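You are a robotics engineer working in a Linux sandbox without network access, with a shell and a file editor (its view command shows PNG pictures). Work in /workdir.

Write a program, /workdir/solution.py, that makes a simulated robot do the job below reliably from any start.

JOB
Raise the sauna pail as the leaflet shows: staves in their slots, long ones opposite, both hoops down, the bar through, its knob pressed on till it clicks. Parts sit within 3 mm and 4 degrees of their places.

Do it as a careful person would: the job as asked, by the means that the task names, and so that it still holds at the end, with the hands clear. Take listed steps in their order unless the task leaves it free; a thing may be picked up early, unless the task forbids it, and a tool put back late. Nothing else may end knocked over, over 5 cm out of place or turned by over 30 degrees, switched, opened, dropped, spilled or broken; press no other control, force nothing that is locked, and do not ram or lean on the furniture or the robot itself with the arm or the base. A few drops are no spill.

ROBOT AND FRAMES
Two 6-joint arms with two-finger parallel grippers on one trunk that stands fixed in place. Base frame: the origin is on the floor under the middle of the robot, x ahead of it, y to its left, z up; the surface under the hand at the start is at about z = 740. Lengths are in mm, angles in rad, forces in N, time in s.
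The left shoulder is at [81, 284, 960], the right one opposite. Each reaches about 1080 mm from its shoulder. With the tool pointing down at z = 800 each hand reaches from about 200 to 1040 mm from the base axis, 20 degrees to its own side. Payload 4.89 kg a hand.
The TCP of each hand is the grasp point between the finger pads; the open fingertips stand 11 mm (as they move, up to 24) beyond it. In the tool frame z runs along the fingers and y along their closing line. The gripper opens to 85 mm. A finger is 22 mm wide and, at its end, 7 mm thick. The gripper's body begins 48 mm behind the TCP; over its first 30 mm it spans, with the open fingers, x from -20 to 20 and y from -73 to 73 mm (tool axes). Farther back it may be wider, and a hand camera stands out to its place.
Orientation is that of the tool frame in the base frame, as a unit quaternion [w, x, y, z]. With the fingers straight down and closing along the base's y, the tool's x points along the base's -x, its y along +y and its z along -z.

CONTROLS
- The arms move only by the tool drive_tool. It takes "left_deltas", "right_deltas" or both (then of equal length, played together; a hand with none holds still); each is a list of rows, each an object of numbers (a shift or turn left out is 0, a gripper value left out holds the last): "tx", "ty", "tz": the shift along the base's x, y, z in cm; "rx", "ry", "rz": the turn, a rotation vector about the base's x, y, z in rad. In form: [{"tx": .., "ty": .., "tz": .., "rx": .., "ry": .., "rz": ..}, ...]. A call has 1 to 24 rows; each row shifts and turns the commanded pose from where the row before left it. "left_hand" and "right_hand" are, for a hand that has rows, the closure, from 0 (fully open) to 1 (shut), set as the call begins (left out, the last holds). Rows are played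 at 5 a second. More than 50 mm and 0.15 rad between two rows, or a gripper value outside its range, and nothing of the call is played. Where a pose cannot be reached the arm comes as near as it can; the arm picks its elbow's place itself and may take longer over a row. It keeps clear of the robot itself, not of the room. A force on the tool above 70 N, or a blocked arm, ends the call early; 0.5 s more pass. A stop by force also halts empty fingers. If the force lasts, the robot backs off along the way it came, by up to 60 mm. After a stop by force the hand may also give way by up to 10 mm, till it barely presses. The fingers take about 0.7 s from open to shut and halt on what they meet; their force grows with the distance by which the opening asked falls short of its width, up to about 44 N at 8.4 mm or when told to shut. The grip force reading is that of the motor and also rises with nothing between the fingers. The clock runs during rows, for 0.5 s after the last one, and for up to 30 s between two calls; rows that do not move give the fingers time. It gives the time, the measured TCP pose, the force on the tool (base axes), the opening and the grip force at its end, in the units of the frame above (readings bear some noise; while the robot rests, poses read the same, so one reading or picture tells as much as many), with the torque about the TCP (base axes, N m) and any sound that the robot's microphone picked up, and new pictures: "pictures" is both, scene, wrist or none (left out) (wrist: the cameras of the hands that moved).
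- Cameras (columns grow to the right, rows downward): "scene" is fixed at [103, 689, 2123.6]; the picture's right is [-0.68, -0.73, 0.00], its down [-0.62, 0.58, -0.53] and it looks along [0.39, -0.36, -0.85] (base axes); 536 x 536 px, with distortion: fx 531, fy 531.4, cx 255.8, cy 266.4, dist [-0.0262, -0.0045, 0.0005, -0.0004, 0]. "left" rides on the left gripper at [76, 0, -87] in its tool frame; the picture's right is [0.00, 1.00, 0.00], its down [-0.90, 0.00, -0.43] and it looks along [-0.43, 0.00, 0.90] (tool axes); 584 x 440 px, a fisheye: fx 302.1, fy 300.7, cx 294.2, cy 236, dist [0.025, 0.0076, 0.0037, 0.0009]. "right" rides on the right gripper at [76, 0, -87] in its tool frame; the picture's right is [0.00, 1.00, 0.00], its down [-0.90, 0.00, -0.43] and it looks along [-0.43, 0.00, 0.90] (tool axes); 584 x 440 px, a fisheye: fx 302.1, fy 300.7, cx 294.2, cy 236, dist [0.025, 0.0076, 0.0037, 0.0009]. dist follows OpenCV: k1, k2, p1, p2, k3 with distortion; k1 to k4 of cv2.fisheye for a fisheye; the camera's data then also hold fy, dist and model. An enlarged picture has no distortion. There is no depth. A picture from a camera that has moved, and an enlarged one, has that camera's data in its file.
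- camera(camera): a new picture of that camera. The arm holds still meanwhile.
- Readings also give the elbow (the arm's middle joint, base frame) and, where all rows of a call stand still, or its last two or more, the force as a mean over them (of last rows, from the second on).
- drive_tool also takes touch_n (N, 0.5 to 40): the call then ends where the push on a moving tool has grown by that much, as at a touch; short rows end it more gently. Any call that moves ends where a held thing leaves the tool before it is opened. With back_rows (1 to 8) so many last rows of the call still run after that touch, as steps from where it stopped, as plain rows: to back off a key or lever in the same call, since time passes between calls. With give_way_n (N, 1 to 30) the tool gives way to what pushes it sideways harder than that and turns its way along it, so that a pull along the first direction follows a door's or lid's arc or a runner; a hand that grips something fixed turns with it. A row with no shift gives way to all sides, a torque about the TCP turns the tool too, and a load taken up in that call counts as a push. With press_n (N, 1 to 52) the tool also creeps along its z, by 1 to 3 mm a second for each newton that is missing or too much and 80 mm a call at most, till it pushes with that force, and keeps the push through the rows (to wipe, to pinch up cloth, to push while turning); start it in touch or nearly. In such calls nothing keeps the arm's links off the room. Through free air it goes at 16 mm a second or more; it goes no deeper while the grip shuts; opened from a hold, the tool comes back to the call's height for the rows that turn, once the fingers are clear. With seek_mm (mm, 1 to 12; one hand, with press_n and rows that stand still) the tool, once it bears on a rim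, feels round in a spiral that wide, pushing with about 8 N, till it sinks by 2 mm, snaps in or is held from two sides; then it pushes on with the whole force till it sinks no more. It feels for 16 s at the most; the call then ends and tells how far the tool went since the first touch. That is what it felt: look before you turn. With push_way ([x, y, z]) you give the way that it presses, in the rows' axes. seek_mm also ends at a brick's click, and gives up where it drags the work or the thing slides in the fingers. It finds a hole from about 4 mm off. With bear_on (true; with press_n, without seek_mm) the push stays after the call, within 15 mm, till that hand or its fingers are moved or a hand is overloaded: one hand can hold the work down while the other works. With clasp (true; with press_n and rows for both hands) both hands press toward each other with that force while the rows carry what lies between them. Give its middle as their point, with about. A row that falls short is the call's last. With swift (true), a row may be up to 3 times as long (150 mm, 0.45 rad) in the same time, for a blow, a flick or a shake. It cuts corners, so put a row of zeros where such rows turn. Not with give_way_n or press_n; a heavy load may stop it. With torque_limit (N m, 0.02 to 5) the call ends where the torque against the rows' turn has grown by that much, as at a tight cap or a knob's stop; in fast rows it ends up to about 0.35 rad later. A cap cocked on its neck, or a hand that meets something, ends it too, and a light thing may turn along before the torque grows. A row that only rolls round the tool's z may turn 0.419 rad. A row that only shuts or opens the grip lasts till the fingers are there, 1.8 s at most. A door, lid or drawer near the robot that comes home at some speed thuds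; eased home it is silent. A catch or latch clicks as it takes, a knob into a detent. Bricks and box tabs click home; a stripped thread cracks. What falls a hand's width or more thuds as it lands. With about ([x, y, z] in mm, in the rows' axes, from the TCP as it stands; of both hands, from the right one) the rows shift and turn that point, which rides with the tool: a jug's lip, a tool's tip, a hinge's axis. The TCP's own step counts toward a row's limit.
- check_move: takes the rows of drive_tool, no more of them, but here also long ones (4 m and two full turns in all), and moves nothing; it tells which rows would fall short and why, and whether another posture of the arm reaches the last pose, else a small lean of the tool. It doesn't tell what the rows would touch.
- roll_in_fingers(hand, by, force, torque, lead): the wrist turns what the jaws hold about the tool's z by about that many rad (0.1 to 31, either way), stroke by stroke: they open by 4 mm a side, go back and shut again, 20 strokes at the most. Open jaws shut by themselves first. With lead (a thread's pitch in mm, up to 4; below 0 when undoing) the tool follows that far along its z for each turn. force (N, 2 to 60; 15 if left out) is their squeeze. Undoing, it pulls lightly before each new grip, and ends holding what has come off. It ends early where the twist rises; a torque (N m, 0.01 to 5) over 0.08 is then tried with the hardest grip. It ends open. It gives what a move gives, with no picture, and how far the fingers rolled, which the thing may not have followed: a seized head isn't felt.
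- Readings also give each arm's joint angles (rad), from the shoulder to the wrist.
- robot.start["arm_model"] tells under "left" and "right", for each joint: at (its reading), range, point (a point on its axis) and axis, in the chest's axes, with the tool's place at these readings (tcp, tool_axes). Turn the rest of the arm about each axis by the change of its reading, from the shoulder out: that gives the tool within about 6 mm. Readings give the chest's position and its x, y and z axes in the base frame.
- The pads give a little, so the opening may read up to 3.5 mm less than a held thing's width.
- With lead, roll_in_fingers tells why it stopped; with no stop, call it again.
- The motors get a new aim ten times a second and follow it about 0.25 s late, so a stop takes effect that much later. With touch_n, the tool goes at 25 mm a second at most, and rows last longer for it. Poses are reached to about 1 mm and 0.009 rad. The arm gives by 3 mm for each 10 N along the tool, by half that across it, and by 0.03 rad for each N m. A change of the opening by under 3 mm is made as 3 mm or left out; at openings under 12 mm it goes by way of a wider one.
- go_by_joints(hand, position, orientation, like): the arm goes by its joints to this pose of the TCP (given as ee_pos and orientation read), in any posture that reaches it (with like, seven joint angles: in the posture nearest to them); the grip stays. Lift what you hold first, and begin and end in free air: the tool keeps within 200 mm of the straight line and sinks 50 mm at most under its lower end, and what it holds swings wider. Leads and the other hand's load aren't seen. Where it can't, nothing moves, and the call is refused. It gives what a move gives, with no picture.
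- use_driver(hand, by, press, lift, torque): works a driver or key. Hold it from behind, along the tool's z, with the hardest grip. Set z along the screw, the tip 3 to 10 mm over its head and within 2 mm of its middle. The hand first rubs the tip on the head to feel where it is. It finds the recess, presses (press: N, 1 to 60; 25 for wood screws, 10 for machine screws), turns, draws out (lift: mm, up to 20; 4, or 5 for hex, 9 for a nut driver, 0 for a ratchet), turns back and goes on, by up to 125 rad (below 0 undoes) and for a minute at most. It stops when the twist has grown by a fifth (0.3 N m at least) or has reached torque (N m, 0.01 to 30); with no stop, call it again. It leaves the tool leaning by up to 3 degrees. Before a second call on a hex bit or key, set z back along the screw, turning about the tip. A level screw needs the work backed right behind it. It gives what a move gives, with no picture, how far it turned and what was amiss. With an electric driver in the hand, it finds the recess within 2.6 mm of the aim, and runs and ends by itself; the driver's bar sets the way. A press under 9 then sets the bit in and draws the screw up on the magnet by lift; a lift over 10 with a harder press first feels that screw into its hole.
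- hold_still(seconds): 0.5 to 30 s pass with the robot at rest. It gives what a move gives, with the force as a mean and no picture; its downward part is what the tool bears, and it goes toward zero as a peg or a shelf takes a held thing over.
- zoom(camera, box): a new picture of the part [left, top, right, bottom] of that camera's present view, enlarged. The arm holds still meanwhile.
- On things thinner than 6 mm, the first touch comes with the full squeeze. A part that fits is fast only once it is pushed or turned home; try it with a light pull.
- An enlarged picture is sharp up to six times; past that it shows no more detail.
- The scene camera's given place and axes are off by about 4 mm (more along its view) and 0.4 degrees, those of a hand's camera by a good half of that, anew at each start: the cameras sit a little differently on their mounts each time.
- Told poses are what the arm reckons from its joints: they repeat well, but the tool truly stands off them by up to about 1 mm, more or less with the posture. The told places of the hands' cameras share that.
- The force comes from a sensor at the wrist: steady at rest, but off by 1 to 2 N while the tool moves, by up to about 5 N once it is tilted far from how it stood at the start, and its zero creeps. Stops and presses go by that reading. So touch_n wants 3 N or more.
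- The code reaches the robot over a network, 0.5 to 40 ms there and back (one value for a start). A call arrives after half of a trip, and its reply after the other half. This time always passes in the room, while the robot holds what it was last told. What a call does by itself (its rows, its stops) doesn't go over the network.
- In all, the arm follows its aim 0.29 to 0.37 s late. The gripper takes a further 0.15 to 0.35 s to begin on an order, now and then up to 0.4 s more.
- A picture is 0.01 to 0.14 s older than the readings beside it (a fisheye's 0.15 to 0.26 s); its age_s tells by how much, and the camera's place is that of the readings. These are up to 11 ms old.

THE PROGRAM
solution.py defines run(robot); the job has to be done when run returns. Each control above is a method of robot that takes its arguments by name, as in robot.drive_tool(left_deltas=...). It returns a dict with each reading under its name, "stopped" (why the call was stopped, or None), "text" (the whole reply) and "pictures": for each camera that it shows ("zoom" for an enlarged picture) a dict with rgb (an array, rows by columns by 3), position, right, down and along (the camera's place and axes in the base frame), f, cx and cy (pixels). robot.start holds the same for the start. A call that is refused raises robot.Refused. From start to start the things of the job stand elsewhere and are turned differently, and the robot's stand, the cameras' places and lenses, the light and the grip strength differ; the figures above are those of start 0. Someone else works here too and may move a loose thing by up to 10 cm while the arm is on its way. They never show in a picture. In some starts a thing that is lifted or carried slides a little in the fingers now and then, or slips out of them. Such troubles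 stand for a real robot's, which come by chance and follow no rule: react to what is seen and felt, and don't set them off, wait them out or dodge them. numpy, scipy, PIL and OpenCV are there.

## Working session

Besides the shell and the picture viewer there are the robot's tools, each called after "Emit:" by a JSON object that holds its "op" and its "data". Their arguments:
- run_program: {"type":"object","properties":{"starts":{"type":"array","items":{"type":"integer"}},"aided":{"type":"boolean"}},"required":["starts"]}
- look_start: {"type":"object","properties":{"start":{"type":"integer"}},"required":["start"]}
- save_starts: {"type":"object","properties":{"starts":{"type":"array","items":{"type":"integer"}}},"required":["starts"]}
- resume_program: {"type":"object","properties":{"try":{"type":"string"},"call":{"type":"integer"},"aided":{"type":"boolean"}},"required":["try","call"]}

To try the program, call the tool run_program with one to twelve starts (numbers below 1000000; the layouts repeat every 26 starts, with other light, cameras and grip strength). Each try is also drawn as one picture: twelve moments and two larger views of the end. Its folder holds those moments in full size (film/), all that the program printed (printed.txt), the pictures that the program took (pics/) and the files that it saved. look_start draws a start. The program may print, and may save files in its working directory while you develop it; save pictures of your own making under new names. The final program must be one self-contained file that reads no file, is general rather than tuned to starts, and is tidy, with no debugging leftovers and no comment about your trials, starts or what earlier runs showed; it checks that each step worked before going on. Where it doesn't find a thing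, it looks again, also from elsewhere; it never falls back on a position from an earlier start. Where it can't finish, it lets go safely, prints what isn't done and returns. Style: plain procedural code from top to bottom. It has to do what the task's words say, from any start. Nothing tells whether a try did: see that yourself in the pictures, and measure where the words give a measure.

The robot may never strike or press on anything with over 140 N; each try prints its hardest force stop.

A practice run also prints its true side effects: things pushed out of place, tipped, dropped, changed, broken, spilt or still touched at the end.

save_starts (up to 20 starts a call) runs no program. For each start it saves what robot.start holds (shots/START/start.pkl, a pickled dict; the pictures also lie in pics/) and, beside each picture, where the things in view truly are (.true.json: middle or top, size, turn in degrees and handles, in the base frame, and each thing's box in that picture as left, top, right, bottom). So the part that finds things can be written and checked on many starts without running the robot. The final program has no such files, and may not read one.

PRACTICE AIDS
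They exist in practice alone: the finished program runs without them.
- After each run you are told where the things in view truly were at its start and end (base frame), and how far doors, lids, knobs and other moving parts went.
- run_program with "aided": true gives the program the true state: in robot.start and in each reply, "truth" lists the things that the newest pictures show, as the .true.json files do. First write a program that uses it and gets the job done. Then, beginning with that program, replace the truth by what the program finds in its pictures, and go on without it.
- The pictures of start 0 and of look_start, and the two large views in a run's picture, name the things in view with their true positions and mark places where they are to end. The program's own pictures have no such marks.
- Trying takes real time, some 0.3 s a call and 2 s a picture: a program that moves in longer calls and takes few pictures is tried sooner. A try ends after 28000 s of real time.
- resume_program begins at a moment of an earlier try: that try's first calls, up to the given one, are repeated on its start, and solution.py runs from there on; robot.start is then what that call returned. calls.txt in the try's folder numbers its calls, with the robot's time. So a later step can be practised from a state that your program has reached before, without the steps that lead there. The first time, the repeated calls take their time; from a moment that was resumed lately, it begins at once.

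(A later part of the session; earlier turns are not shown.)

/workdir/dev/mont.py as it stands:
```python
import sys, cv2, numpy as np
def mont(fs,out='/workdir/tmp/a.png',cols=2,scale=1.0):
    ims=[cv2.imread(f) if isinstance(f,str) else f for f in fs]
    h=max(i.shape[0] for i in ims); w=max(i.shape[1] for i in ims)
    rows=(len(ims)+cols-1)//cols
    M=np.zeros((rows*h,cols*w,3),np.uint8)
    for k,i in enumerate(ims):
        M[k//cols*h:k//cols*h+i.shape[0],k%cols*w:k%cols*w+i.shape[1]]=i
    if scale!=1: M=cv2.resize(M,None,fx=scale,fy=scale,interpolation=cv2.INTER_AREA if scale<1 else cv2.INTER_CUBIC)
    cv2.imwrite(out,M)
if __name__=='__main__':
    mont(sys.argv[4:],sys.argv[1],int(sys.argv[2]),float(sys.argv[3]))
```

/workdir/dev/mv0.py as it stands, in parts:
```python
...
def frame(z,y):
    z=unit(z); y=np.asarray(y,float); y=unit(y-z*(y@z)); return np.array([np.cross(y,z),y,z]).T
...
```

Emit:
{"op": "run_program", "data": {"starts": [0]}}

```text
start 0: the program ran to its end; ended at 41 s after 39 calls; force stops 0; side effects: none; picture: runs/008_start0/film.png
truly, at the start (base frame, mm): long stave middle [666.0, -106.0, 767.0], turned 95.0 degrees; short stave middle [739.0, -305.0, 747.0], turned 9.0 degrees; short stave middle [793.0, -315.0, 769.0], turned -155.0 degrees; short stave middle [921.0, 165.0, 747.0], turned 151.0 degrees; short stave middle [661.0, -398.0, 747.0], turned -125.0 degrees; short stave middle [831.0, 104.0, 771.0], turned -12.0 degrees; short stave middle [636.0, -27.0, 747.0], turned -96.0 degrees; short stave middle [929.0, -325.0, 747.0], turned 110.0 degrees; long stave middle [897.0, 234.0, 747.0], turned 19.0 degrees; short stave middle [944.0, 627.0, 747.0], turned -36.0 degrees; short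 stave middle [995.0, 343.0, 747.0], turned 173.0 degrees; short stave middle [954.0, 480.0, 747.0], turned -56.0 degrees; short stave middle [703.0, 475.0, 747.0], turned 15.0 degrees; short stave middle [903.0, 615.0, 747.0], turned -134.0 degrees; short stave middle [666.0, 539.0, 747.0], turned -108.0 degrees; short stave middle [895.0, 33.0, 747.0], turned -43.0 degrees
truly, at the end (base frame, mm): long stave middle [666.0, -106.0, 767.0], turned 95.0 degrees; short stave middle [739.0, -305.0, 747.0], turned 9.0 degrees; short stave middle [793.0, -315.0, 769.0], turned -155.0 degrees; short stave middle [921.0, 165.0, 747.0], turned 151.0 degrees; short stave middle [661.0, -398.0, 747.0], turned -125.0 degrees; short stave middle [831.0, 104.0, 771.0], turned -8.0 degrees; short stave middle [636.0, -27.0, 747.0], turned -96.0 degrees; short stave middle [929.0, -325.0, 747.0], turned 110.0 degrees; long stave middle [897.0, 234.0, 747.0], turned 19.0 degrees; short stave middle [944.0, 627.0, 747.0], turned -36.0 degrees; short stave middle [995.0, 343.0, 747.0], turned 173.0 degrees; short stave middle [954.0, 480.0, 747.0], turned -56.0 degrees; short stave middle [703.0, 475.0, 747.0], turned 15.0 degrees; short stave middle [903.0, 615.0, 747.0], turned -134.0 degrees; short stave middle [760.0, 15.0, 810.0], turned -90.0 degrees; short stave middle [895.0, 33.0, 747.0], turned -43.0 degrees
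```

```bash
cd /workdir; cd $(ls -d runs/* | tail -1); pwd; cut -c1-200 log.txt | grep -v '^left_\|^right_\|^chest'; python3 ../../dev/mont.py /workdir/tmp/a.png 4 0.7 preA.png preB.png scene.png postB.png postBz.png postAz.png hovB.png hovBz.png hovAz.png inAz.png outAz.png
```

```text
/workdir/runs/008_start0
grip left t 5.5 p [665.8 539.7 763.2] err [-0.2  0.7  0.2] F [-0.3, 0.3, 0.6] M [-0.04, -0.04, 0.01] w 34.8 43.8 q [-0.41  0.63  1.81  2.44  1.57 -0.73]
lift left t 6.9 p [665.6 539.3 899.3] err [-0.4  0.3 -0.7] F [-0.2, 0.6, -0.3] M [-0.09, -0.01, 0.0] w 34.8 43.9 q [-0.41  0.41  1.72  2.13  1.57 -0.73]
present left t 10.8 p [640.1 149.6 920. ] err [ 0.1 -0.4  0. ] F [-0.3, 0.5, -0.5] M [-0.12, -0.04, 0.05] w 34.8 44.2 q [-0.06  0.42  1.85  2.2   0.79  1.49]
pre right t 13.1 p [ 639.6   45.9 1004.4] err [-0.4   0.06 -0.24] F [1.0, 0.3, -1.8] M [0.14, 0.05, 0.12] w 29.5 0.2 q [0.26 0.48 1.59 2.32 0.82 0.36]
at right t 14.6 p [639.8  95.2 954.9] err [-0.2  -0.14 -0.24] F [0.3, 0.1, -1.3] M [0.09, 0.0, 0.06] w 29.5 0.0 q [0.34 0.6  1.56 2.47 0.84 0.46]
at left t 14.6 p [640.2 150.  920. ] err [ 0.2 -0.   0. ] F [0.2, 0.4, -0.3] M [-0.1, 0.01, 0.0] w 34.8 43.8 q [-0.06  0.42  1.85  2.2   0.79  1.48]
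closed right t 16.0 p [639.5  95.1 954.8] err [-0.5  -0.24 -0.34] F [-0.3, -0.9, -1.2] M [0.09, -0.26, 0.47] w 10.8 44.1 q [0.34 0.6  1.56 2.47 0.84 0.44]
closed left t 16.0 p [639.8 149.9 919.9] err [-0.2 -0.1 -0.1] F [1.1, 1.2, 0.2] M [-0.17, 0.3, -0.34] w 34.8 44.3 q [-0.06  0.42  1.85  2.2   0.79  1.48]
opened right t 17.5 p [639.6  95.6 954.9] err [-0.4   0.26 -0.24] F [0.2, 0.2, -1.2] M [0.06, -0.03, 0.05] w 10.5 43.4 q [0.34 0.6  1.56 2.48 0.84 0.46]
opened left t 17.5 p [640.3 150.4 919.8] err [ 0.3  0.4 -0.2] F [0.2, 0.4, -0.1] M [-0.1, 0.0, 0.02] w 60.5 0.0 q [-0.06  0.42  1.85  2.2   0.79  1.48]
[[0.39 0.91 0.93 1.84 1.57 0.39]]
hover right t 25.9 p [759.4  17.5 892.3] err [-0.6  0.5  0.3] F [0.3, 0.3, 0.2] M [-0.05, 0.05, 0.01] w 10.5 43.6 q [0.4  0.9  0.9  1.8  1.57 0.4 ]
down right t 29.3 p [759.7  17.4 890.1] err [-0.3  0.4  0.1] F [0.3, -0.1, 0.1] M [0.01, 0.04, 0.02] w 10.5 43.9 q [0.4  0.9  0.9  1.8  1.57 0.4 ]
down right t 30.2 p [759.9  17.5 887.9] err [-0.1  0.5 -0.1] F [0.1, 0.2, 0.1] M [-0.04, 0.0, 0.02] w 10.5 43.5 q [0.4  0.9  0.91 1.81 1.57 0.4 ]
down right t 31.1 p [759.6  17.4 885.7] err [-0.4  0.4 -0.3] F [0.3, -0.1, 0.8] M [0.0, 0.04, 0.02] w 10.5 43.7 q [0.4  0.91 0.91 1.81 1.57 0.4 ]
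down right t 31.9 p [759.9  17.5 884.1] err [-0.1  0.5  0.1] F [0.3, 0.2, 0.4] M [-0.02, 0.03, 0.01] w 10.5 43.6 q [0.4  0.91 0.91 1.82 1.57 0.4 ]
down right t 32.8 p [760.   17.4 882. ] err [0.  0.4 0. ] F [0.0, 0.1, 0.7] M [0.0, 0.01, 0.0] w 10.5 43.5 q [0.4  0.91 0.92 1.82 1.57 0.4 ]
down right t 33.6 p [759.8  17.3 879.7] err [-0.2  0.3 -0.3] F [0.1, 0.2, 0.6] M [-0.02, 0.01, 0.02] w 10.5 44.1 q [0.4  0.91 0.92 1.82 1.57 0.4 ]
down right t 34.5 p [759.9  17.3 878. ] err [-0.1  0.3  0. ] F [0.4, 0.2, 0.4] M [-0.02, 0.07, 0.01] w 10.5 43.9 q [0.4  0.91 0.92 1.83 1.57 0.4 ]
down right t 35.4 p [759.9  17.4 875.8] err [-0.1  0.4 -0.2] F [-0.1, 0.2, 0.5] M [-0.02, -0.02, 0.01] w 10.5 43.6 q [0.4  0.91 0.92 1.83 1.57 0.4 ]
down right t 36.2 p [760.   17.3 874.1] err [0.  0.3 0.1] F [-0.3, 0.0, 0.2] M [0.01, -0.04, 0.01] w 10.5 43.8 q [0.4  0.92 0.92 1.83 1.57 0.4 ]
down right t 37.1 p [759.9  17.3 873.2] err [-0.1  0.3  1.2] F [-0.8, -0.1, 3.1] M [-0.02, -0.02, 0.02] w 10.5 43.6 q [0.4  0.92 0.92 1.84 1.57 0.4 ]
down right t 38.0 p [759.9  17.3 873.2] err [-0.1  0.3  3.2] F [-1.4, -0.3, 5.7] M [-0.06, 0.01, 0.02] w 10.5 44.4 q [0.4  0.92 0.92 1.84 1.57 0.4 ]
clock: 38.0
right joints allow a turn about the tool's z of: [2.618, -3.316]
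open right t 39.7 p [760.   17.3 873.2] err [0.  0.3 3.2] F [-0.4, 0.1, 0.4] M [-0.01, -0.05, 0.02] w 24.0 0.2 q [0.4  0.92 0.92 1.84 1.57 0.4 ]
```

View /workdir/tmp/a.png

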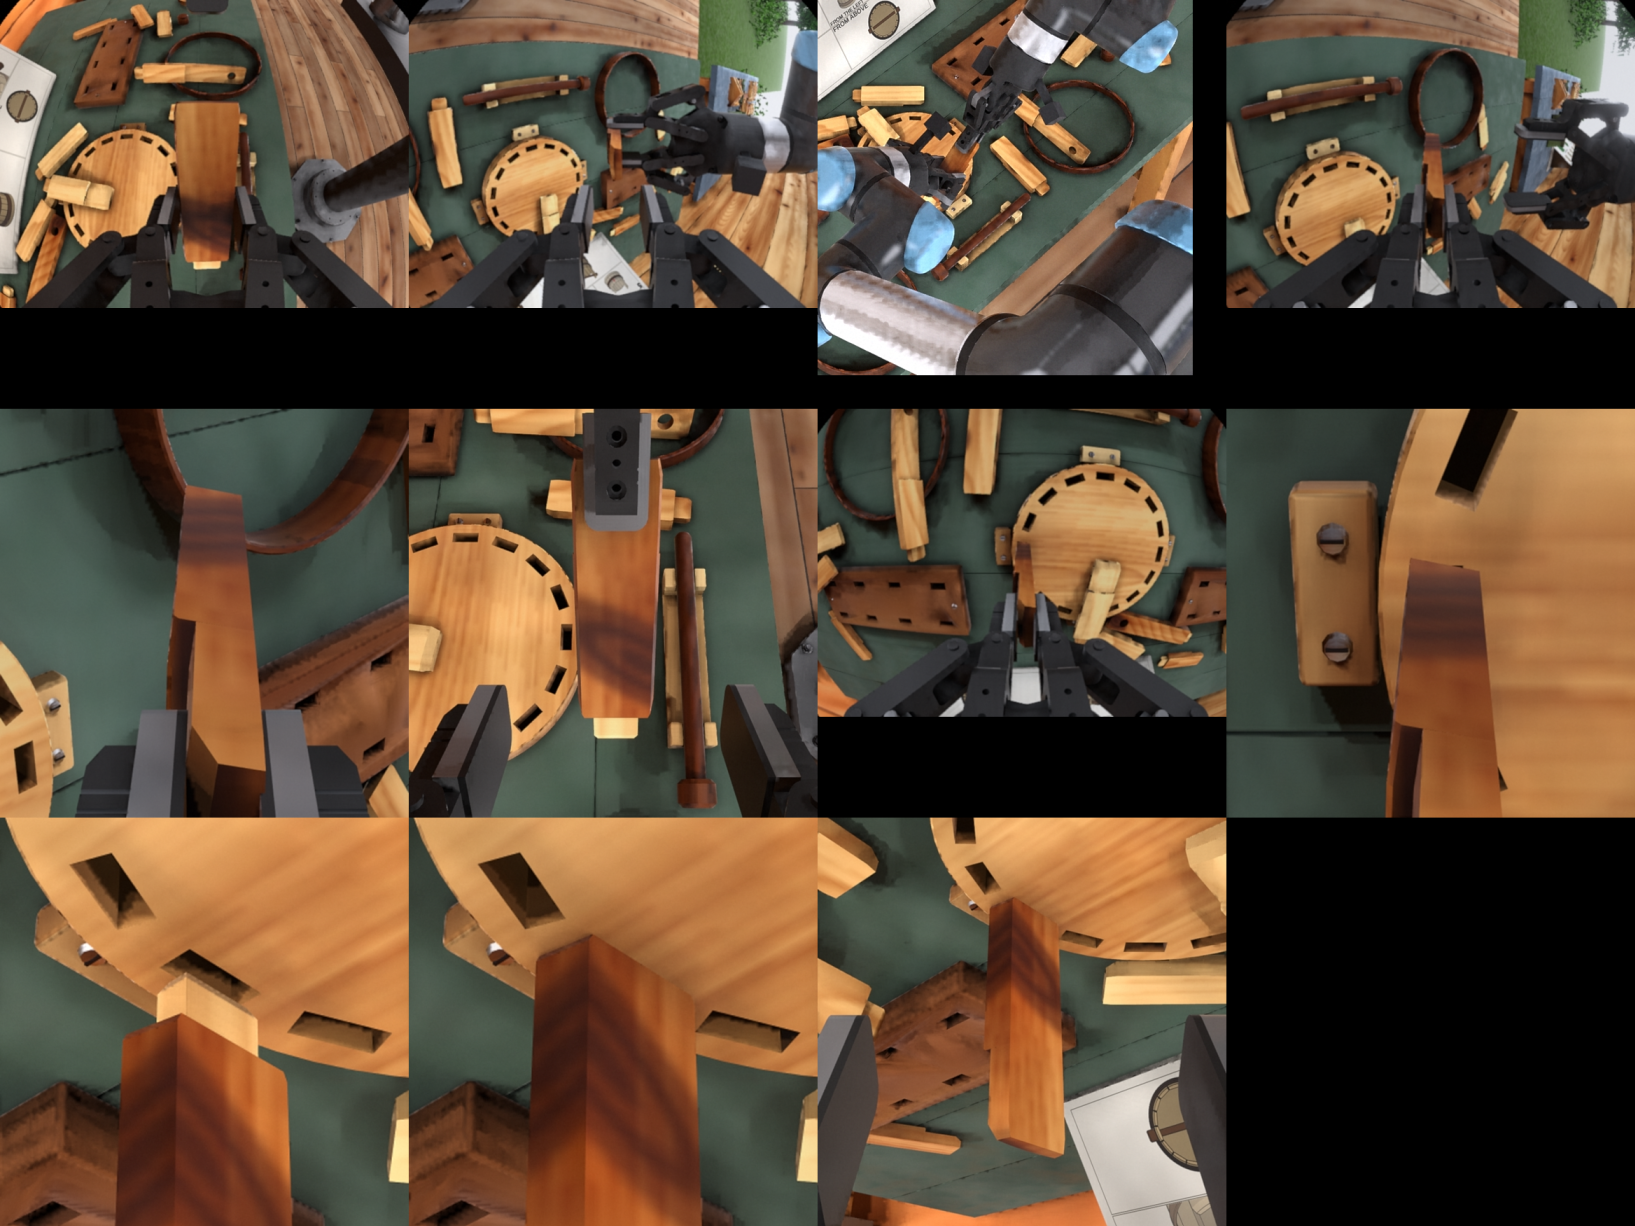

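```bash
cd /workdir; df -h . | tail -1; du -sh runs/008_start0; ls runs/008_start0/pics | head -12; cat runs/008_start0/pics/004_zoom.json 2>/dev/null
cat > dev/p0_head.py <<'EOF'
"""Raise the sauna pail: staves into the base, both hoops down, the bar through, the knob on.

Lengths are in mm, angles in rad. Poses are 4 x 4 matrices in the robot's base frame.
"""
import itertools

import cv2
import numpy as np
from scipy.spatial.transform import Rotation

cv2.setNumThreads(1)

EX, EY, EZ = np.eye(3)
HANDS = ("left", "right")
SIDE = {"left": 1.0, "right": -1.0}
OTHER = {"left": "right", "right": "left"}

# ---------------------------------------------------------------- sizes of the parts
TABLE = 740.0
BASE_HEIGHT, BASE_RADIUS = 23.5, 98.0
SLOTS, SLOT_RADIUS, SLOT_LENGTH, SLOT_WIDTH = 16, 84.0, 20.6, 8.6
PITCH = 2 * np.pi / SLOTS

# What the program knows at present, filled in as it goes.
arms = {}
world = {}


# ---------------------------------------------------------------- geometry
def unit(v):
    v = np.asarray(v, float)
    return v / (np.linalg.norm(v, axis=-1, keepdims=True) + 1e-12)


def heading(angle):
    return np.stack([np.cos(angle), np.sin(angle), np.zeros_like(angle)], -1)


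def pose_of(p, R=None):
    p = np.asarray(p, float)
    R = np.eye(3) if R is None else R
    T = np.zeros(np.broadcast_shapes(p.shape[:-1], R.shape[:-2]) + (4, 4))
    T[..., :3, :3], T[..., :3, 3], T[..., 3, 3] = R, p, 1
    return T


def axes_from(z, y):
    """The rotation with this z axis whose y axis is nearest to y."""
    z, y = np.broadcast_arrays(unit(z), np.asarray(y, float))
    y = unit(y - z * (y * z).sum(-1, keepdims=True))
    return np.stack([np.cross(y, z), y, z], -1)


def rotation(vector):
    vector = np.asarray(vector, float)
    return Rotation.from_rotvec(vector.reshape(-1, 3)).as_matrix().reshape(vector.shape[:-1] + (3, 3))


def turn_between(A, B):
    """Rotation vector, in base axes, that takes pose A to pose B."""
    R = B[..., :3, :3] @ np.swapaxes(A[..., :3, :3], -1, -2)
    return Rotation.from_matrix(R.reshape(-1, 3, 3)).as_rotvec().reshape(R.shape[:-2] + (3,))


def turned(vector, about=(0, 0, 0)):
    R = rotation(vector)
    return pose_of(np.asarray(about, float) - R @ np.asarray(about, float), R)


def shift(x=0.0, y=0.0, z=0.0):
    return pose_of(np.stack(np.broadcast_arrays(x, y, z), -1))


def invert(T):
    R = np.swapaxes(T[..., :3, :3], -1, -2)
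    return pose_of(-(R @ T[..., :3, 3:])[..., 0], R)


def apply(T, points):
    points = np.asarray(points, float)
    if points.ndim == 1:
        return T[..., :3, :3] @ points + T[..., :3, 3]
    return points @ np.swapaxes(T[..., :3, :3], -1, -2) + T[..., None, :3, 3]


def length(v):
    return np.linalg.norm(v, axis=-1)


def grid(*values):
    """All combinations of the values, one flat array for each argument."""
    return [a.ravel() for a in np.meshgrid(*[np.asarray(v, float) for v in values], indexing="ij")]


EOF
cat > dev/p3_cam.py <<'EOF'
# ---------------------------------------------------------------- cameras
def make_view(picture, camera):
    """A picture with its camera's pose as told; the mount's error is added by camera_pose."""
    axes = np.stack([picture["right"], picture["down"], picture["along"]], -1)
    return {"rgb": np.asarray(picture["rgb"]), "camera": camera,
            "told": pose_of(picture["position"], Rotation.from_matrix(axes).as_matrix()),
            "focal": np.array([picture["f"], picture.get("fy", picture["f"])]),
            "centre": np.array([picture["cx"], picture["cy"]]),
            "model": picture.get("model"), "dist": picture.get("dist")}


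def camera_pose(view):
    return view["told"] @ world["mount"].get(view["camera"], np.eye(4))


def to_pixels(view, d):
    """Pixels of points given in the camera's own axes."""
    if view["model"] == "fisheye":
        r = np.hypot(d[..., 0], d[..., 1]) + 1e-9
        t = np.arctan2(r, d[..., 2])
        bent = t * np.polyval(np.append(view["dist"][::-1], 1), t * t)
        xy = d[..., :2] * (bent / r)[..., None]
    else:
        xy = d[..., :2] / np.maximum(d[..., 2:], 1e-3)
        if view["model"]:
            r2 = np.minimum((xy * xy).sum(-1, keepdims=True), 2)
            xy = xy * (1 + view["dist"][0] * r2 + view["dist"][1] * r2 * r2)
    return xy * view["focal"] + view["centre"]


def project(view, points):
    T = camera_pose(view)
    return to_pixels(view, (points - T[:3, 3]) @ T[:3, :3])


def in_picture(view, uv, margin=2):
    height, width = view["rgb"].shape[:2]
    return ((uv[..., 0] > margin) & (uv[..., 0] < width - 1 - margin)
            & (uv[..., 1] > margin) & (uv[..., 1] < height - 1 - margin))


def sample(image, uv, border=cv2.BORDER_REPLICATE):
    """The image's values at the pixels uv, of any shape."""
    flat = np.clip(uv, -9, 9999).reshape(-1, 2).astype(np.float32)
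    padded = np.zeros((len(flat) // 1024 + 1, 1024, 2), np.float32)
    padded.reshape(-1, 2)[:len(flat)] = flat
    values = cv2.remap(image, padded, None, cv2.INTER_LINEAR, borderMode=border)
    return values.reshape((-1,) + image.shape[2:])[:len(flat)].reshape(uv.shape[:-1] + image.shape[2:])


def level_grid(low, high, z, step):
    """Points of a level plane; rows run along x and columns along y."""
    x, y = np.meshgrid(np.arange(low[0], high[0], step), np.arange(low[1], high[1], step), indexing="ij")
    return np.stack([x, y, np.full_like(x, z, dtype=float)], -1)


EOF
cat > dev/t_base.py <<'EOF'
for f in ('p0_head','p3_cam'): exec(open(f'dev/{f}.py').read())
import pickle
world['mount']={}
def spot_base(view):
    step = 2.0
    points = level_grid((400, -450), (1100, 450), TABLE + BASE_HEIGHT, step)
    red = sample(view["rgb"], project(view, points), cv2.BORDER_CONSTANT)[..., 0].astype(np.float32)
    around = cv2.morphologyEx(red, cv2.MORPH_CLOSE, np.ones((9, 9)))
    dark = np.clip((around - red) / (around + 40), 0, 0.5)
    x, y = np.meshgrid(*2 * [np.arange(-46, 47) * step], indexing="ij")
    ring = np.exp(-0.5 * ((np.hypot(x, y) - SLOT_RADIUS) / 3.5) ** 2)
    wave = ring * np.exp(1j * SLOTS * np.arctan2(y, x)) / ring.sum()
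    reply = cv2.filter2D(dark, -1, wave.real) + 1j * cv2.filter2D(dark, -1, wave.imag)
    best = np.unravel_index(np.abs(reply).argmax(), reply.shape)
    return np.abs(reply[best]), pose_of(points[best], rotation(EZ * np.angle(reply[best]) / SLOTS))
for s in range(26):
    st=pickle.load(open(f'shots/{s}/start.pkl','rb'))
    o=[]
    for c in ('scene','left','right'):
        a,T=spot_base(make_view(st['pictures'][c],c)); o.append('%.3f (%d,%d) %5.1f'%(a,T[0,3],T[1,3],np.degrees(np.arctan2(T[1,0],T[0,0]))))
    print(s,' | '.join(o))
EOF
python3 dev/t_base.py
```

```text
/dev/vda        252G  1.7G   80G   2% /
25M	runs/008_start0
000_left.json
000_left.png
000_right.json
000_right.png
000_scene.json
000_scene.png
009_right.json
009_right.png
010_left.json
010_left.png
014_zoom.json
014_zoom.png
0 0.057 (768,92)   1.1 | 0.100 (760,100)  -0.1 | 0.090 (758,100)   0.1
1 0.094 (714,-136)   0.6 | 0.088 (712,-158)   0.4 | 0.095 (708,-150)   0.4
2 0.077 (720,-52)  -0.2 | 0.080 (708,-52)   0.1 | 0.091 (710,-50)   0.3
3 0.065 (708,46)   0.1 | 0.104 (710,46)   0.1 | 0.076 (710,46)   0.3
4 0.106 (708,50)   0.1 | 0.102 (708,50)  -0.1 | 0.104 (708,50)  -0.4
5 0.036 (798,342)  -9.0 | 0.106 (708,-2)   0.3 | 0.104 (708,-4)   0.1
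6 0.092 (712,-130)   0.2 | 0.088 (710,-148)  -0.3 | 0.077 (706,-152)   0.5
7 0.100 (698,52)   0.1 | 0.109 (710,54)  -0.1 | 0.107 (706,52)   0.1
8 0.073 (776,-46)   0.3 | 0.097 (762,-48)  -0.2 | 0.062 (762,-48)  -0.2
9 0.034 (830,-416)   0.5 | 0.102 (754,6)  -0.3 | 0.099 (754,-2)   0.0
10 0.106 (710,-4)  -0.1 | 0.100 (710,-2)  -0.0 | 0.102 (708,-4)   0.0
11 0.028 (870,-280) -10.6 | 0.094 (758,-52)  -0.0 | 0.059 (760,-56)  -0.6
12 0.102 (712,-90)   0.2 | 0.086 (708,-104)  -0.4 | 0.081 (706,-106)  -0.3
13 0.103 (768,46)  -0.2 | 0.102 (760,50)  -0.1 | 0.079 (762,46)  -0.4
14 0.093 (700,8)   0.3 | 0.061 (706,0)   0.4 | 0.085 (708,2)  -0.1
15 0.064 (770,-54)   0.5 | 0.101 (760,-46)   0.4 | 0.093 (760,-58)  -0.0
16 0.033 (728,6)   3.2 | 0.076 (710,-6)  -0.8 | 0.092 (710,-2)  -0.1
17 0.110 (712,-50)  -0.0 | 0.074 (714,-50)   0.5 | 0.110 (710,-56)   0.0
18 0.038 (708,-450)  11.3 | 0.108 (708,2)   0.1 | 0.107 (708,-6)   0.2
19 0.082 (710,-102)  -0.1 | 0.097 (706,-100)   0.3 | 0.107 (708,-96)  -0.0
20 0.104 (712,-148)  -0.1 | 0.097 (706,-150)  -0.3 | 0.103 (708,-152)   0.1
21 0.093 (704,-40)  -0.0 | 0.104 (710,-54)  -0.1 | 0.108 (712,-52)  -0.1
22 0.104 (714,-82)   0.2 | 0.087 (712,-102)  -0.4 | 0.089 (712,-100)  -0.2
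23 0.094 (758,-106)  -0.2 | 0.070 (760,-102)  -0.2 | 0.102 (764,-96)  -0.3
24 0.104 (758,-104)   0.2 | 0.106 (758,-102)   0.2 | 0.104 (760,-100)  -0.3
25 0.085 (764,-126)   0.1 | 0.071 (756,-150)  -0.1 | 0.100 (752,-156)  -0.3
```

```bash
cd /workdir; cat > dev/p1_kin.py <<'EOF'
# ---------------------------------------------------------------- the arms
UPPER_ARM, FOREARM, WRIST_LINK, TOOL_LENGTH, WRIST_OFFSET = 425.0, 392.0, 100.0, 242.05, 134.0
JOINT_LOW = np.array([-1.6, -0.7, 0.16, -1.08, 0.3, -2.98])
JOINT_HIGH = np.array([1.6, 1.9, 2.75, 4.68, 2.75, 2.98])
OPEN = 85.0
CAMERA = pose_of([76, 0, -87], axes_from([-0.4302, 0, 0.9027], [-0.9027, 0, -0.4302]))


def forward(hand, q):
    """Tool poses, and the joints' places from the shoulder to the wrist, for joint angles q."""
    s, q = SIDE[hand], np.atleast_2d(q)
    out, across = heading(-s * q[:, 0]), heading(np.pi / 2 - s * q[:, 0])

    def lean(angle):
        return np.sin(angle)[:, None] * out + np.cos(angle)[:, None] * EZ

    pitch = q[:, 1] + q[:, 2] - q[:, 3]
    link, down, inward = lean(pitch + np.pi / 2), -lean(pitch), -s * across
    root = arms[hand]["root"]
    elbow = root + UPPER_ARM * lean(q[:, 1])
    wrist1 = elbow + FOREARM * lean(q[:, 1] + q[:, 2])
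    wrist2 = wrist1 + WRIST_OFFSET * inward
    wrist3 = wrist2 + WRIST_LINK * link
    cos5, sin5 = np.cos(q[:, 4:5]), np.sin(q[:, 4:5])
    z = sin5 * down + cos5 * inward
    x = -link * np.cos(q[:, 5:]) - (s * sin5 * across + cos5 * down) * np.sin(q[:, 5:])
    joints = [root + 138 * inward, elbow + 138 * inward, elbow + 7 * inward, wrist1 + 7 * inward, wrist2, wrist3]
    return pose_of(wrist3 + TOOL_LENGTH * z, np.stack([x, np.cross(z, x), z], -1)), joints


def inverse(hand, T):
    """Joint angles, elbow up, for tool poses T; NaN where they are out of reach."""
    s, T = SIDE[hand], np.reshape(T, (-1, 4, 4))
    x, z = T[:, :3, 0], T[:, :3, 2]
    wrist = T[:, :3, 3] - TOOL_LENGTH * z - arms[hand]["root"]
    with np.errstate(invalid="ignore", divide="ignore"):
        swing = np.arctan2(wrist[:, 1], wrist[:, 0]) + s * np.arcsin(WRIST_OFFSET / length(wrist[:, :2]))
        out, across = heading(swing), heading(swing + np.pi / 2)
        cos5 = -s * (z * across).sum(1, keepdims=True)
        sin5 = np.sqrt(1 - cos5 ** 2)
        down = (z + s * cos5 * across) / sin5
        pitch = np.arctan2(-(down * out).sum(1), -down[:, 2])
        link = np.cos(pitch)[:, None] * out - np.sin(pitch)[:, None] * EZ
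        roll = np.arctan2(-(x * (s * sin5 * across + cos5 * down)).sum(1), -(x * link).sum(1))
        wrist = wrist - WRIST_LINK * link
        far, high = (wrist * out).sum(1), wrist[:, 2]
        bend = np.arccos((far ** 2 + high ** 2 - UPPER_ARM ** 2 - FOREARM ** 2) / (2 * UPPER_ARM * FOREARM))
        lift = np.arctan2(far, high) - np.arctan2(FOREARM * np.sin(bend), UPPER_ARM + FOREARM * np.cos(bend))
        nod = (lift + bend - pitch + 1.33) % (2 * np.pi) - 1.33
        return np.stack([-s * swing, lift, bend, nod, np.arccos(cos5[:, 0]), roll], -1)


def within_limits(q):
    return ((q > JOINT_LOW) & (q < JOINT_HIGH)).all(-1)


def reaches(hand, *poses):
    """Whether the hand can pass through all these poses without unwinding a joint."""
    q = [inverse(hand, T) for T in poses]
    return np.all([within_limits(a) & (np.abs(a - q[0]).max(1) < 1.2) for a in q], 0)


def joint_cost(q, start):
    """Grows with the way from start to q, and near the ends of the joints' ranges."""
    room = np.minimum(q - JOINT_LOW, JOINT_HIGH - q)
    return length((q - start) * [1.5, 1.5, 1.2, 1, 1, 0.8]) + 4 * np.clip(0.25 - room, 0, None).sum(-1)


# ---------------------------------------------------------------- keeping clear
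def fingertip(width):
    """How far the fingertips stand beyond the TCP at this opening."""
    return min(24.0, np.sqrt(57.15 ** 2 - (width / 2 - 5.2) ** 2) - 32.8)


def hand_balls(width):
    """The gripper as balls (x, y, z, radius) in the tool frame, the pads first."""
    tip, y = fingertip(width), width / 2
    parts = [grid(np.linspace(-7.5, 7.5, 5), [y + 3.5], tip - np.array([3.5, 8, 13, 19, 26, 33]), [3.5]),
             grid([-2.5, 2.5], [y + 7.5], tip - np.array([12, 19, 26, 33]), [4.8]),
             grid([-7, 0, 7], [y + 7, y + 19], [tip - 45], [7.5])]
    elbow = np.array([61 + width / 8, -75])
    for t in np.linspace(0.25, 1, 4):
        outer = (1 - t) * np.array([y + 19, tip - 45]) + t * (elbow - [6, 0])
        inner = (1 - t) * np.array([y + 7, tip - 45]) + t * np.array([13, -72])
        parts += [grid([-7, 7], outer[:1], outer[1:], [8.5]), grid([-12, 0, 12], inner[:1], inner[1:], [7.5])]
    parts += [grid([-8, 0, 8], [7, 20], [-60], [12]), grid([0], [12, 36], [-78], [20]),
              grid([-42], [8], [-90, -114], [18])]
    half = np.concatenate([np.stack(part, -1) for part in parts])
    middle = [[0, 0, z, 41] for z in (-118, -148, -178, -208)] + [[0, 0, -240, 46], [0, 0, -268, 46]]
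    middle += [[82, 0, -100, 24], [52, 0, -112, 14]]
    balls = np.concatenate([half, half * [1, -1, 1, 1], middle])
    return balls[np.argsort(balls[:, 3] > 3.5, kind="stable")]


def carried_balls(T, balls):
    placed = apply(T, balls[:, :3])
    return np.concatenate([placed, np.broadcast_to(balls[:, 3:], placed.shape[:-1] + (1,))], -1)


def link_balls(joints):
    """The arm up to its wrist as balls: upper arm, forearm and the wrist's housings."""
    links = [(0, 1, np.linspace(0, 1, 8), 66), (1, 2, [0.5, 1.1], 66), (2, 3, np.linspace(0.15, 0.9, 8), 48),
             (3, 4, [-0.2, 0.1, 0.45, 0.75], 48), (4, 5, [-0.25, 0.1, 0.55], 48)]
    centres = [joints[a] + t * (joints[b] - joints[a]) for a, b, steps, _ in links for t in steps]
    radii = np.array([radius for _, _, steps, radius in links for _ in steps], float)
    centres = np.stack(centres, 1)
    return np.concatenate([centres, np.broadcast_to(radii[:, None], centres.shape[:-1] + (1,))], -1)


def tool_balls(hand):
    """Gripper and load in the tool frame, without the finest balls."""
    balls = hand_balls(arms[hand]["width"])
    tips = grid([0], np.array([-1, 1]) * (arms[hand]["width"] / 2 + 4), [-4, 12], [13])
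    return np.concatenate([balls[balls[:, 3] > 8], np.stack(tips, -1), arms[hand]["load"]])


def arm_balls(hand, q):
    T, joints = forward(hand, q)
    return np.concatenate([link_balls(joints), carried_balls(T, tool_balls(hand))], 1)


def ball_gap(a, b):
    """Least gap between two sets of balls, for each of their leading indices."""
    a, b = a.astype(np.float32), b.astype(np.float32)
    square = ((a[..., :3] ** 2).sum(-1)[..., :, None] + (b[..., :3] ** 2).sum(-1)[..., None, :]
              - 2 * a[..., :3] @ np.swapaxes(b[..., :3], -1, -2))
    return (np.sqrt(np.maximum(square, 0)) - a[..., :, None, 3] - b[..., None, :, 3]).min((-1, -2))


def box(T, low, high):
    """An obstacle between two corners in the frame T: its middle pose and half sizes."""
    low, high = np.array(low, float), np.array(high, float)
    return T @ pose_of((low + high) / 2), (high - low) / 2


def box_gaps(balls, boxes, far=40.0):
    """Gap of each ball to the nearest box, up to far."""
    flat = balls.reshape(-1, 4)
    gaps = np.full(len(flat), far)
    for T, half in boxes:
        extent = np.abs(T[:3, :3]) @ half + far
        near = np.flatnonzero(flat[:, 2] - flat[:, 3] < T[2, 3] + extent[2])
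        near = near[(np.abs(flat[near, :2] - T[:2, 3]) < extent[:2] + flat[near, 3:]).all(1)]
        d = np.abs((flat[near, :3] - T[:3, 3]) @ T[:3, :3]) - half
        gap = length(np.maximum(d, 0)) + np.minimum(d.max(1, initial=-np.inf), 0) - flat[near, 3]
        gaps[near] = np.minimum(gaps[near], gap)
    return gaps.reshape(balls.shape[:-1])


def room_gap(hand, q, boxes):
    """Least gap of the arm in postures q to the table, the boxes and itself."""
    balls = arm_balls(hand, q)
    gaps = np.minimum(box_gaps(balls, boxes), balls[..., 2] - balls[..., 3] - TABLE).min(1)
    return np.minimum(gaps, ball_gap(balls[:, :17], balls[:, 25:]) - 10)


def arm_gap(hand, q, other_q=None):
    """Least gap between the two arms; the other stands still unless its postures are given."""
    other = OTHER[hand]
    return ball_gap(arm_balls(hand, q), arm_balls(other, posture(other) if other_q is None else other_q))


def posture(hand):
    """Joint angles at the pose that the hand was last told."""
    q = inverse(hand, arms[hand]["aim"])[0]
    return q if np.abs(q - arms[hand]["q"]).max() < 0.3 else arms[hand]["q"]


EOF
cat > dev/p2_move.py <<'EOF'
# ---------------------------------------------------------------- moving
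def read(reply):
    for hand in HANDS:
        w, x, y, z = reply[hand + "_orientation"]
        arms[hand].update(pose=pose_of(reply[hand + "_ee_pos"], Rotation.from_quat([x, y, z, w]).as_matrix()),
                          q=np.delete(reply[hand + "_joint angles"], 2), width=reply[hand + "_width"],
                          force=np.array(reply[hand + "_ft_force"]), moment=np.array(reply[hand + "_moment"]))
    world["clock"] = reply["clock"]  #DEV
    return reply


def drive(robot, paths, widths=None, still=0, **options):
    """Plays a list of tool poses for each hand, then rows at rest. Returns the last reply."""
    count = max(len(path) for path in paths.values()) + still
    rows, ends = {}, {}
    for hand, path in paths.items():
        poses = np.array([arms[hand]["aim"]] + list(path))
        steps = np.zeros((count, 6))
        if len(path):
            steps[:len(path)] = np.hstack([np.diff(poses[:, :3, 3], axis=0) / 10, turn_between(poses[:-1], poses[1:])])
        rows[hand] = [dict(zip(("tx", "ty", "tz", "rx", "ry", "rz"), map(float, step))) for step in steps]
        ends[hand] = poses[-1]
    for hand, width in (widths or {}).items():
        options[hand + "_hand"] = float(np.clip(1 - width / OPEN, 0, 1))
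    for first in range(0, count, 24):
        reply = read(robot.drive_tool(**{hand + "_deltas": rows[hand][first:first + 24] for hand in paths}, **options))
        trace_reply(reply, paths, ends, options)  #DEV
        if reply["stopped"]:
            break
    for hand in paths:
        arm = arms[hand]
        give = 5 + 0.6 * length(arm["force"])
        astray = length((arm["pose"] - ends[hand])[:3, 3]) > give or length(turn_between(arm["pose"], ends[hand])) > 0.1
        arm["aim"] = arm["pose"] if reply["stopped"] or astray or "press_n" in options else ends[hand]
    return reply


def straight(start, end, step=30.0):
    way, turn = (end - start)[:3, 3], turn_between(start, end)
    count = int(np.ceil(max(length(way) / step, length(turn) / min(0.14, step / 100), 1)))
    t = np.arange(1, count + 1)[:, None] / count
    return pose_of(start[:3, 3] + t * way, rotation(t * turn) @ start[:3, :3])


def go(robot, hand, *poses, step=30.0, width=None, **options):
    """Moves the tool along straight lines through the poses."""
    corners = [arms[hand]["aim"]] + list(poses)
    path = np.concatenate([straight(a, b, step) for a, b in zip(corners, corners[1:])])
    return drive(robot, {hand: path}, None if width is None else {hand: width}, **options)


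def set_width(robot, hand, width):
    drive(robot, {hand: []}, {hand: width}, still=1)
    return arms[hand]["width"]


def along_route(route, t):
    """Postures at the fractions t of a route through the postures given."""
    route = np.array(route)
    way = np.append(0, np.cumsum(length(np.diff(route, axis=0) * [2.5, 2.5, 1.5, 1, 1, 1]) + 1e-6))
    return np.stack([np.interp(t * way[-1], way, joint) for joint in route.T], -1), way[-1]


def rest_pose(hand):
    return pose_of([540, 480 * SIDE[hand] + 0.4 * world["base"][1, 3], 1040], axes_from(-EZ, EY))


def find_route(hand, goal, boxes, mind_other=True):
    """Postures that lead clear of everything from where the hand is to the posture goal."""
    start = posture(hand)

    def gaps(q):
        gap = room_gap(hand, q, boxes)
        return np.minimum(gap, arm_gap(hand, q) - 25) if mind_other else gap

    def raised(q):
        T = forward(hand, q)[0][0]
        ways = [T @ shift(z=-50), shift(z=60) @ T, shift(-40, 0, 140) @ T, shift(-90, 80 * SIDE[hand], 100) @ T]
        return [[]] + [[a] for a in inverse(hand, np.array(ways)) if within_limits(a) and np.abs(a - q).max() < 1]

    middle = (start + goal) / 2
    rest = np.append(inverse(hand, rest_pose(hand))[0, :5], middle[5])
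    middles = [[], [middle + [0, -0.2, 0, -0.2, 0, 0]], [middle + [0, -0.45, 0.1, -0.35, 0, 0]], [rest]]
    routes = [[start] + a + b + c + [goal] for a in raised(start) for b in middles for c in raised(goal)]
    at_ends = gaps(np.array([start, goal]))
    for route in sorted(routes, key=lambda route: along_route(route, 0.0)[1]):
        way = along_route(route, 0.0)[1]
        t = np.linspace(0, 1, int(way / 0.07) + 3)
        wanted = np.minimum(15, np.minimum(at_ends[0] + 40 * way * t, at_ends[1] + 40 * way * (1 - t)) - 1)
        q = along_route(route, t)[0]
        if all((gaps(q[k::4]) >= wanted[k::4]).all() for k in (2, 0, 1, 3) if len(q) > k):
            return route
    return None


def route_rows(routes):
    """The routes as postures, one for each row, easing in and out."""
    for count in itertools.count(1):
        t = np.linspace(0, 1, count + 1)
        t = 0.5 * t + 0.25 * (1 - np.cos(np.pi * t))
        postures = {hand: along_route(route, t)[0] for hand, route in routes.items()}
        pace = 0.0
        for hand, q in postures.items():
            T = forward(hand, q)[0]
            step, turn = (65, 0.22) if len(arms[hand]["load"]) else (100, 0.33)
            pace = max(pace, length(np.diff(T[:, :3, 3], axis=0)).max() / step, np.abs(np.diff(q, axis=0)).max() / turn,
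                       length(turn_between(T[:-1], T[1:])).max() / turn)
        if pace < 1:
            return postures


def follow(robot, routes, goals, widths, still):
    paths = {hand: list(forward(hand, q[1:-1])[0]) + [goals[hand]] if len(q) > 2 else [goals[hand]]
             for hand, q in route_rows(routes).items()}
    widths = {hand: width for hand, width in widths.items() if hand in paths}
    reply = drive(robot, paths, widths, still=still, swift=True)
    return not reply["stopped"] and all(length((arms[hand]["pose"] - goals[hand])[:3, 3]) < 6 for hand in paths)


def travel(robot, goals, widths=None, still=1, boxes=None):
    """Takes one hand or both through free air to tool poses. Tells whether they got there."""
    widths, boxes = widths or {}, obstacles() if boxes is None else boxes
    ends = {hand: inverse(hand, T)[0] for hand, T in goals.items()}
    if len(goals) == 2:
        routes = {hand: find_route(hand, ends[hand], boxes, mind_other=False) for hand in HANDS}
        if all(routes.values()):
            q = route_rows(routes)
            gaps = arm_gap("left", q["left"], q["right"])
            if gaps.min() > min(45, gaps[0] - 2, gaps[-1] - 2):
                return follow(robot, routes, goals, widths, still)
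        for hand in HANDS:
            route = find_route(hand, ends[hand], boxes)
            if route and arm_gap(hand, ends[hand])[0] > 25:
                rest = {OTHER[hand]: goals[OTHER[hand]]}
                return follow(robot, {hand: route}, goals, widths, 0) and travel(robot, rest, widths, still, boxes)
    for hand in goals:
        other = OTHER[hand]
        route = find_route(hand, ends[hand], boxes) if arm_gap(hand, ends[hand])[0] > 15 else None
        if route is None:
            aside = find_route(other, inverse(other, rest_pose(other))[0], boxes)
            if aside:
                follow(robot, {other: aside}, {other: rest_pose(other)}, {}, 0)
            route = find_route(hand, ends[hand], boxes)
        if route is None or not follow(robot, {hand: route}, goals, widths, still):
            trace("travel failed", hand, route is None, goals[hand][:3, 3], ends[hand])  #DEV
            return False
    return True


EOF
cat >> dev/p3_cam.py <<'EOF'
def arm_mask(view):
    """Which pixels of the view the robot's own arms may cover."""
    mask = np.zeros(view["rgb"].shape[:2], np.uint8)
    to_camera = invert(camera_pose(view))
    for hand in HANDS:
        balls = carried_balls(arms[hand]["pose"], hand_balls(arms[hand]["width"]))
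        if hand == view["camera"]:
            balls = balls[apply(to_camera, balls[:, :3])[:, 2] > balls[:, 3] + 12]
        else:
            balls = np.concatenate([balls, link_balls(forward(hand, arms[hand]["q"])[1])[0]])
        d = apply(to_camera, balls[:, :3])
        ahead = d[:, 2] > np.maximum(balls[:, 3], 0.25 * length(d))
        spin = np.linspace(0, 2 * np.pi, 12, endpoint=False)
        for centre, radius in zip(d[ahead], balls[ahead, 3] + 1):
            rim = centre + radius * heading(spin) @ axes_from(centre, EY).T
            cv2.fillConvexPoly(mask, np.clip(to_pixels(view, rim), -4000, 4000).astype(np.int32), 1)
    return mask


def take_view(robot, hand, points=None):
    """A picture of the hand's camera, enlarged to the points if there are any."""
    if points is None:
        view = make_view(robot.camera(camera=hand)["pictures"][hand], hand)
    else:
        lens = arms[hand]["lens"]
        uv = to_pixels(lens, apply(invert(arms[hand]["pose"] @ CAMERA), points))
        size = np.array(lens["rgb"].shape[1::-1])
        low = np.clip(uv.min(0) - 3, 0, size - 40)
        high = np.clip(uv.max(0) + 3, low + 39, size)
        view = make_view(robot.zoom(camera=hand, box=[int(v) for v in (*low, *high)])["pictures"]["zoom"], hand)
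    view["hidden"] = arm_mask(view)
    trace_view(view)  #DEV
    return view


def around(centre, radius):
    """Points on a level circle, to enlarge a picture to."""
    return centre + radius * heading(np.linspace(0, 2 * np.pi, 8, endpoint=False))


def look_pose(hand, target, eye, start=None):
    """A tool pose that has the camera near eye and the target in view, clear of the fingers."""
    start = posture(hand) if start is None else start
    nearer = unit((arms[hand]["root"] - eye) * [1, 1, 0])
    spin, above, back = grid(np.arange(16) * np.pi / 8, [0.2, 0.34, 0.48], [0, 35, 70, 110, 160, 220, 300])
    eyes = eye + back[:, None] * nearer
    sight = apply(pose_of(0 * EX, CAMERA[:3, :3]), np.stack([0 * above, -np.sin(above), np.cos(above)], -1))
    R = axes_from(target - eyes, EX) @ rotation(spin[:, None] * EZ) @ np.swapaxes(axes_from(sight, EY), 1, 2)
    T = pose_of(eyes - R @ CAMERA[:3, 3], R)
    q = inverse(hand, T)
    cost = np.where(within_limits(q), joint_cost(q, start) + back / 30 + 2 * np.abs(above - 0.34), np.inf)
    boxes = obstacles()
    for k in np.argsort(cost)[:80]:
        if np.isfinite(cost[k]) and room_gap(hand, q[k], boxes)[0] > 15:
            return T[k]
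    return None


EOF
cat > dev/p_dev.py <<'EOF'
import pickle, time, os
np.set_printoptions(precision=2, suppress=True, linewidth=220)
LOG = open("log.txt", "w"); T0 = time.time(); NV = [0]
def trace(*a):
    print("[%6.1f|%4.0f|%4.0f]" % (world.get("clock", 0), time.time() - T0, time.process_time()), *a, file=LOG, flush=True)
def trace_reply(reply, paths, ends, options):
    world["calls"] = world.get("calls", 0) + 1
    extra = [l for l in reply["text"].split("\n") if not l.startswith(("left_", "right_", "chest", "clock")) and "allow a turn" not in l]
    if extra and not (len(extra) == 1 and "changed by as much" in extra[0]): trace("   TEXT", [e[:260] for e in extra], {k: v for k, v in options.items()})
def trace_view(view):
    NV[0] += 1; view["n"] = NV[0]
    v = dict(view); v["rgb"] = cv2.imencode(".png", view["rgb"])[1]; v["hidden"] = cv2.imencode(".png", view["hidden"])[1]
    v["arms"] = {h: {k: arms[h][k] for k in ("pose", "width", "q")} for h in HANDS}
    os.makedirs("views", exist_ok=True); pickle.dump(v, open("views_%03d.pkl" % NV[0], "wb"))
EOF
cat > dev/e5.py <<'EOF'
def spot_base(view):
    step = 2.0
    points = level_grid((400, -450), (1100, 450), TABLE + BASE_HEIGHT, step)
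    red = sample(view["rgb"], project(view, points), cv2.BORDER_CONSTANT)[..., 0].astype(np.float32)
    around = cv2.morphologyEx(red, cv2.MORPH_CLOSE, np.ones((9, 9)))
    dark = np.clip((around - red) / (around + 40), 0, 0.5)
    x, y = np.meshgrid(*2 * [np.arange(-46, 47) * step], indexing="ij")
    ring = np.exp(-0.5 * ((np.hypot(x, y) - SLOT_RADIUS) / 3.5) ** 2)
    wave = ring * np.exp(1j * SLOTS * np.arctan2(y, x)) / ring.sum()
    reply = cv2.filter2D(dark, -1, wave.real) + 1j * cv2.filter2D(dark, -1, wave.imag)
    best = np.unravel_index(np.abs(reply).argmax(), reply.shape)
    return np.abs(reply[best]), pose_of(points[best], rotation(EZ * np.angle(reply[best]) / SLOTS))
def obstacles():
    return [box(pose_of(world['base'][:3,3]),(165,-300,-20),(450,300,290)),box(pose_of(world['base'][:3,3]),(-300,-700,-20),(500,700,110))]
def run(robot):
    world['mount']={}
    for hand in HANDS:
        arms[hand]={'load':np.zeros((0,4)),'lens':make_view(robot.start['pictures'][hand],hand),
                    'root':np.array(robot.start['arm_model'][hand]['point'][0])+[0,0,960]}
    read(robot.start)
    for hand in HANDS: arms[hand]['aim']=arms[hand]['pose']
    world['base']=max((spot_base(arms[h]['lens']) for h in HANDS),key=lambda a:a[0])[1]
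    B=world['base'][:3,3]; tags=[]
    for ex,ey in ((-230,170),(-230,500),(20,330)):
        for row in ((-110,230) if ey!=500 else (230,-110)):
            goals={h:look_pose(h,B+[row,SIDE[h]*320,-10],B+[ex,SIDE[h]*ey,390]) for h in HANDS}
            ok=travel(robot,goals,still=2)
            trace(ok,[(goals[h]@CAMERA)[:3,3]-B for h in HANDS],[posture(h) for h in HANDS])
            for h in HANDS:
                for col in (160,480):
                    take_view(robot,h,around(B+[row,SIDE[h]*col,-10],200)); tags.append('survey')
    for h in HANDS:
        q=inverse(h,pose_of(B+[-60,SIDE[h]*60,150],axes_from(-EZ,EY)))[0]
        for k,(roll,off) in enumerate(((-2.3,(0,0)),(-0.8,(-170,0)),(-0.8,(0,0)),(0.8,(0,0)),(0.8,(-30,170)),(2.3,(0,0)))):
            q[5]=roll
            T=look_pose(h,B,B+[off[0],SIDE[h]*off[1],260 if off==(0,0) else 230],start=q)
            ok=travel(robot,{h:T},still=2); trace(h,ok,(T@CAMERA)[:3,3]-B,T[:3,2],posture(h))
            take_view(robot,h,around(B,102)); tags.append('calib')
    pickle.dump((world,tags),open('world.pkl','wb'))
EOF
cat dev/p0_head.py dev/p_dev.py dev/p1_kin.py dev/p2_move.py dev/p3_cam.py dev/e5.py > solution.py; sed -i 's/os.makedirs("views", exist_ok=True); //' dev/p_dev.py solution.py
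```

```text
(no output)
```

Emit:
{"op": "run_program", "data": {"starts": [1]}}

```text
start 1: the program ran to its end; ended at 53 s after 55 calls; force stops 0; side effects: none; picture: runs/009_start1/film.png
truly, at the start (base frame, mm): long stave middle [760.0, -291.0, 764.0], turned 90.0 degrees; short stave middle [823.0, -396.0, 769.0], turned -9.0 degrees; short stave middle [786.0, -640.0, 747.0], turned -117.0 degrees; short stave middle [868.0, -186.0, 747.0], turned 26.0 degrees; short stave middle [729.0, -266.0, 764.0], turned -73.0 degrees; short stave middle [528.0, -271.0, 747.0], turned 96.0 degrees; short stave middle [901.0, -503.0, 747.0], turned 13.0 degrees; short stave middle [873.0, -341.0, 747.0], turned 10.0 degrees; long stave middle [811.0, 415.0, 747.0], turned -36.0 degrees; short stave middle [911.0, 150.0, 747.0], turned -47.0 degrees; short stave middle [722.0, -18.0, 752.0], turned 91.0 degrees; short stave middle [878.0, -5.0, 747.0], turned 168.0 degrees; short stave middle [1022.0, 188.0, 747.0], turned -21.0 degrees; short stave middle [557.0, 359.0, 747.0], turned -139.0 degrees; short stave middle [671.0, 25.0, 747.0], turned 0.0 degrees; short stave middle [732.0, 332.0, 747.0], turned 134.0 degrees
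truly, at the end (base frame, mm): long stave middle [760.0, -291.0, 764.0], turned 90.0 degrees; short stave middle [823.0, -396.0, 769.0], turned -9.0 degrees; short stave middle [786.0, -640.0, 747.0], turned -117.0 degrees; short stave middle [868.0, -186.0, 747.0], turned 26.0 degrees; short stave middle [729.0, -266.0, 764.0], turned -73.0 degrees; short stave middle [528.0, -271.0, 747.0], turned 96.0 degrees; short stave middle [901.0, -503.0, 747.0], turned 13.0 degrees; short stave middle [873.0, -341.0, 747.0], turned 10.0 degrees; long stave middle [811.0, 415.0, 747.0], turned -36.0 degrees; short stave middle [911.0, 150.0, 747.0], turned -47.0 degrees; short stave middle [722.0, -18.0, 752.0], turned 91.0 degrees; short stave middle [878.0, -5.0, 747.0], turned 168.0 degrees; short stave middle [1022.0, 188.0, 747.0], turned -21.0 degrees; short stave middle [557.0, 359.0, 747.0], turned -139.0 degrees; short stave middle [671.0, 25.0, 747.0], turned 0.0 degrees; short stave middle [732.0, 332.0, 747.0], turned 134.0 degrees
```

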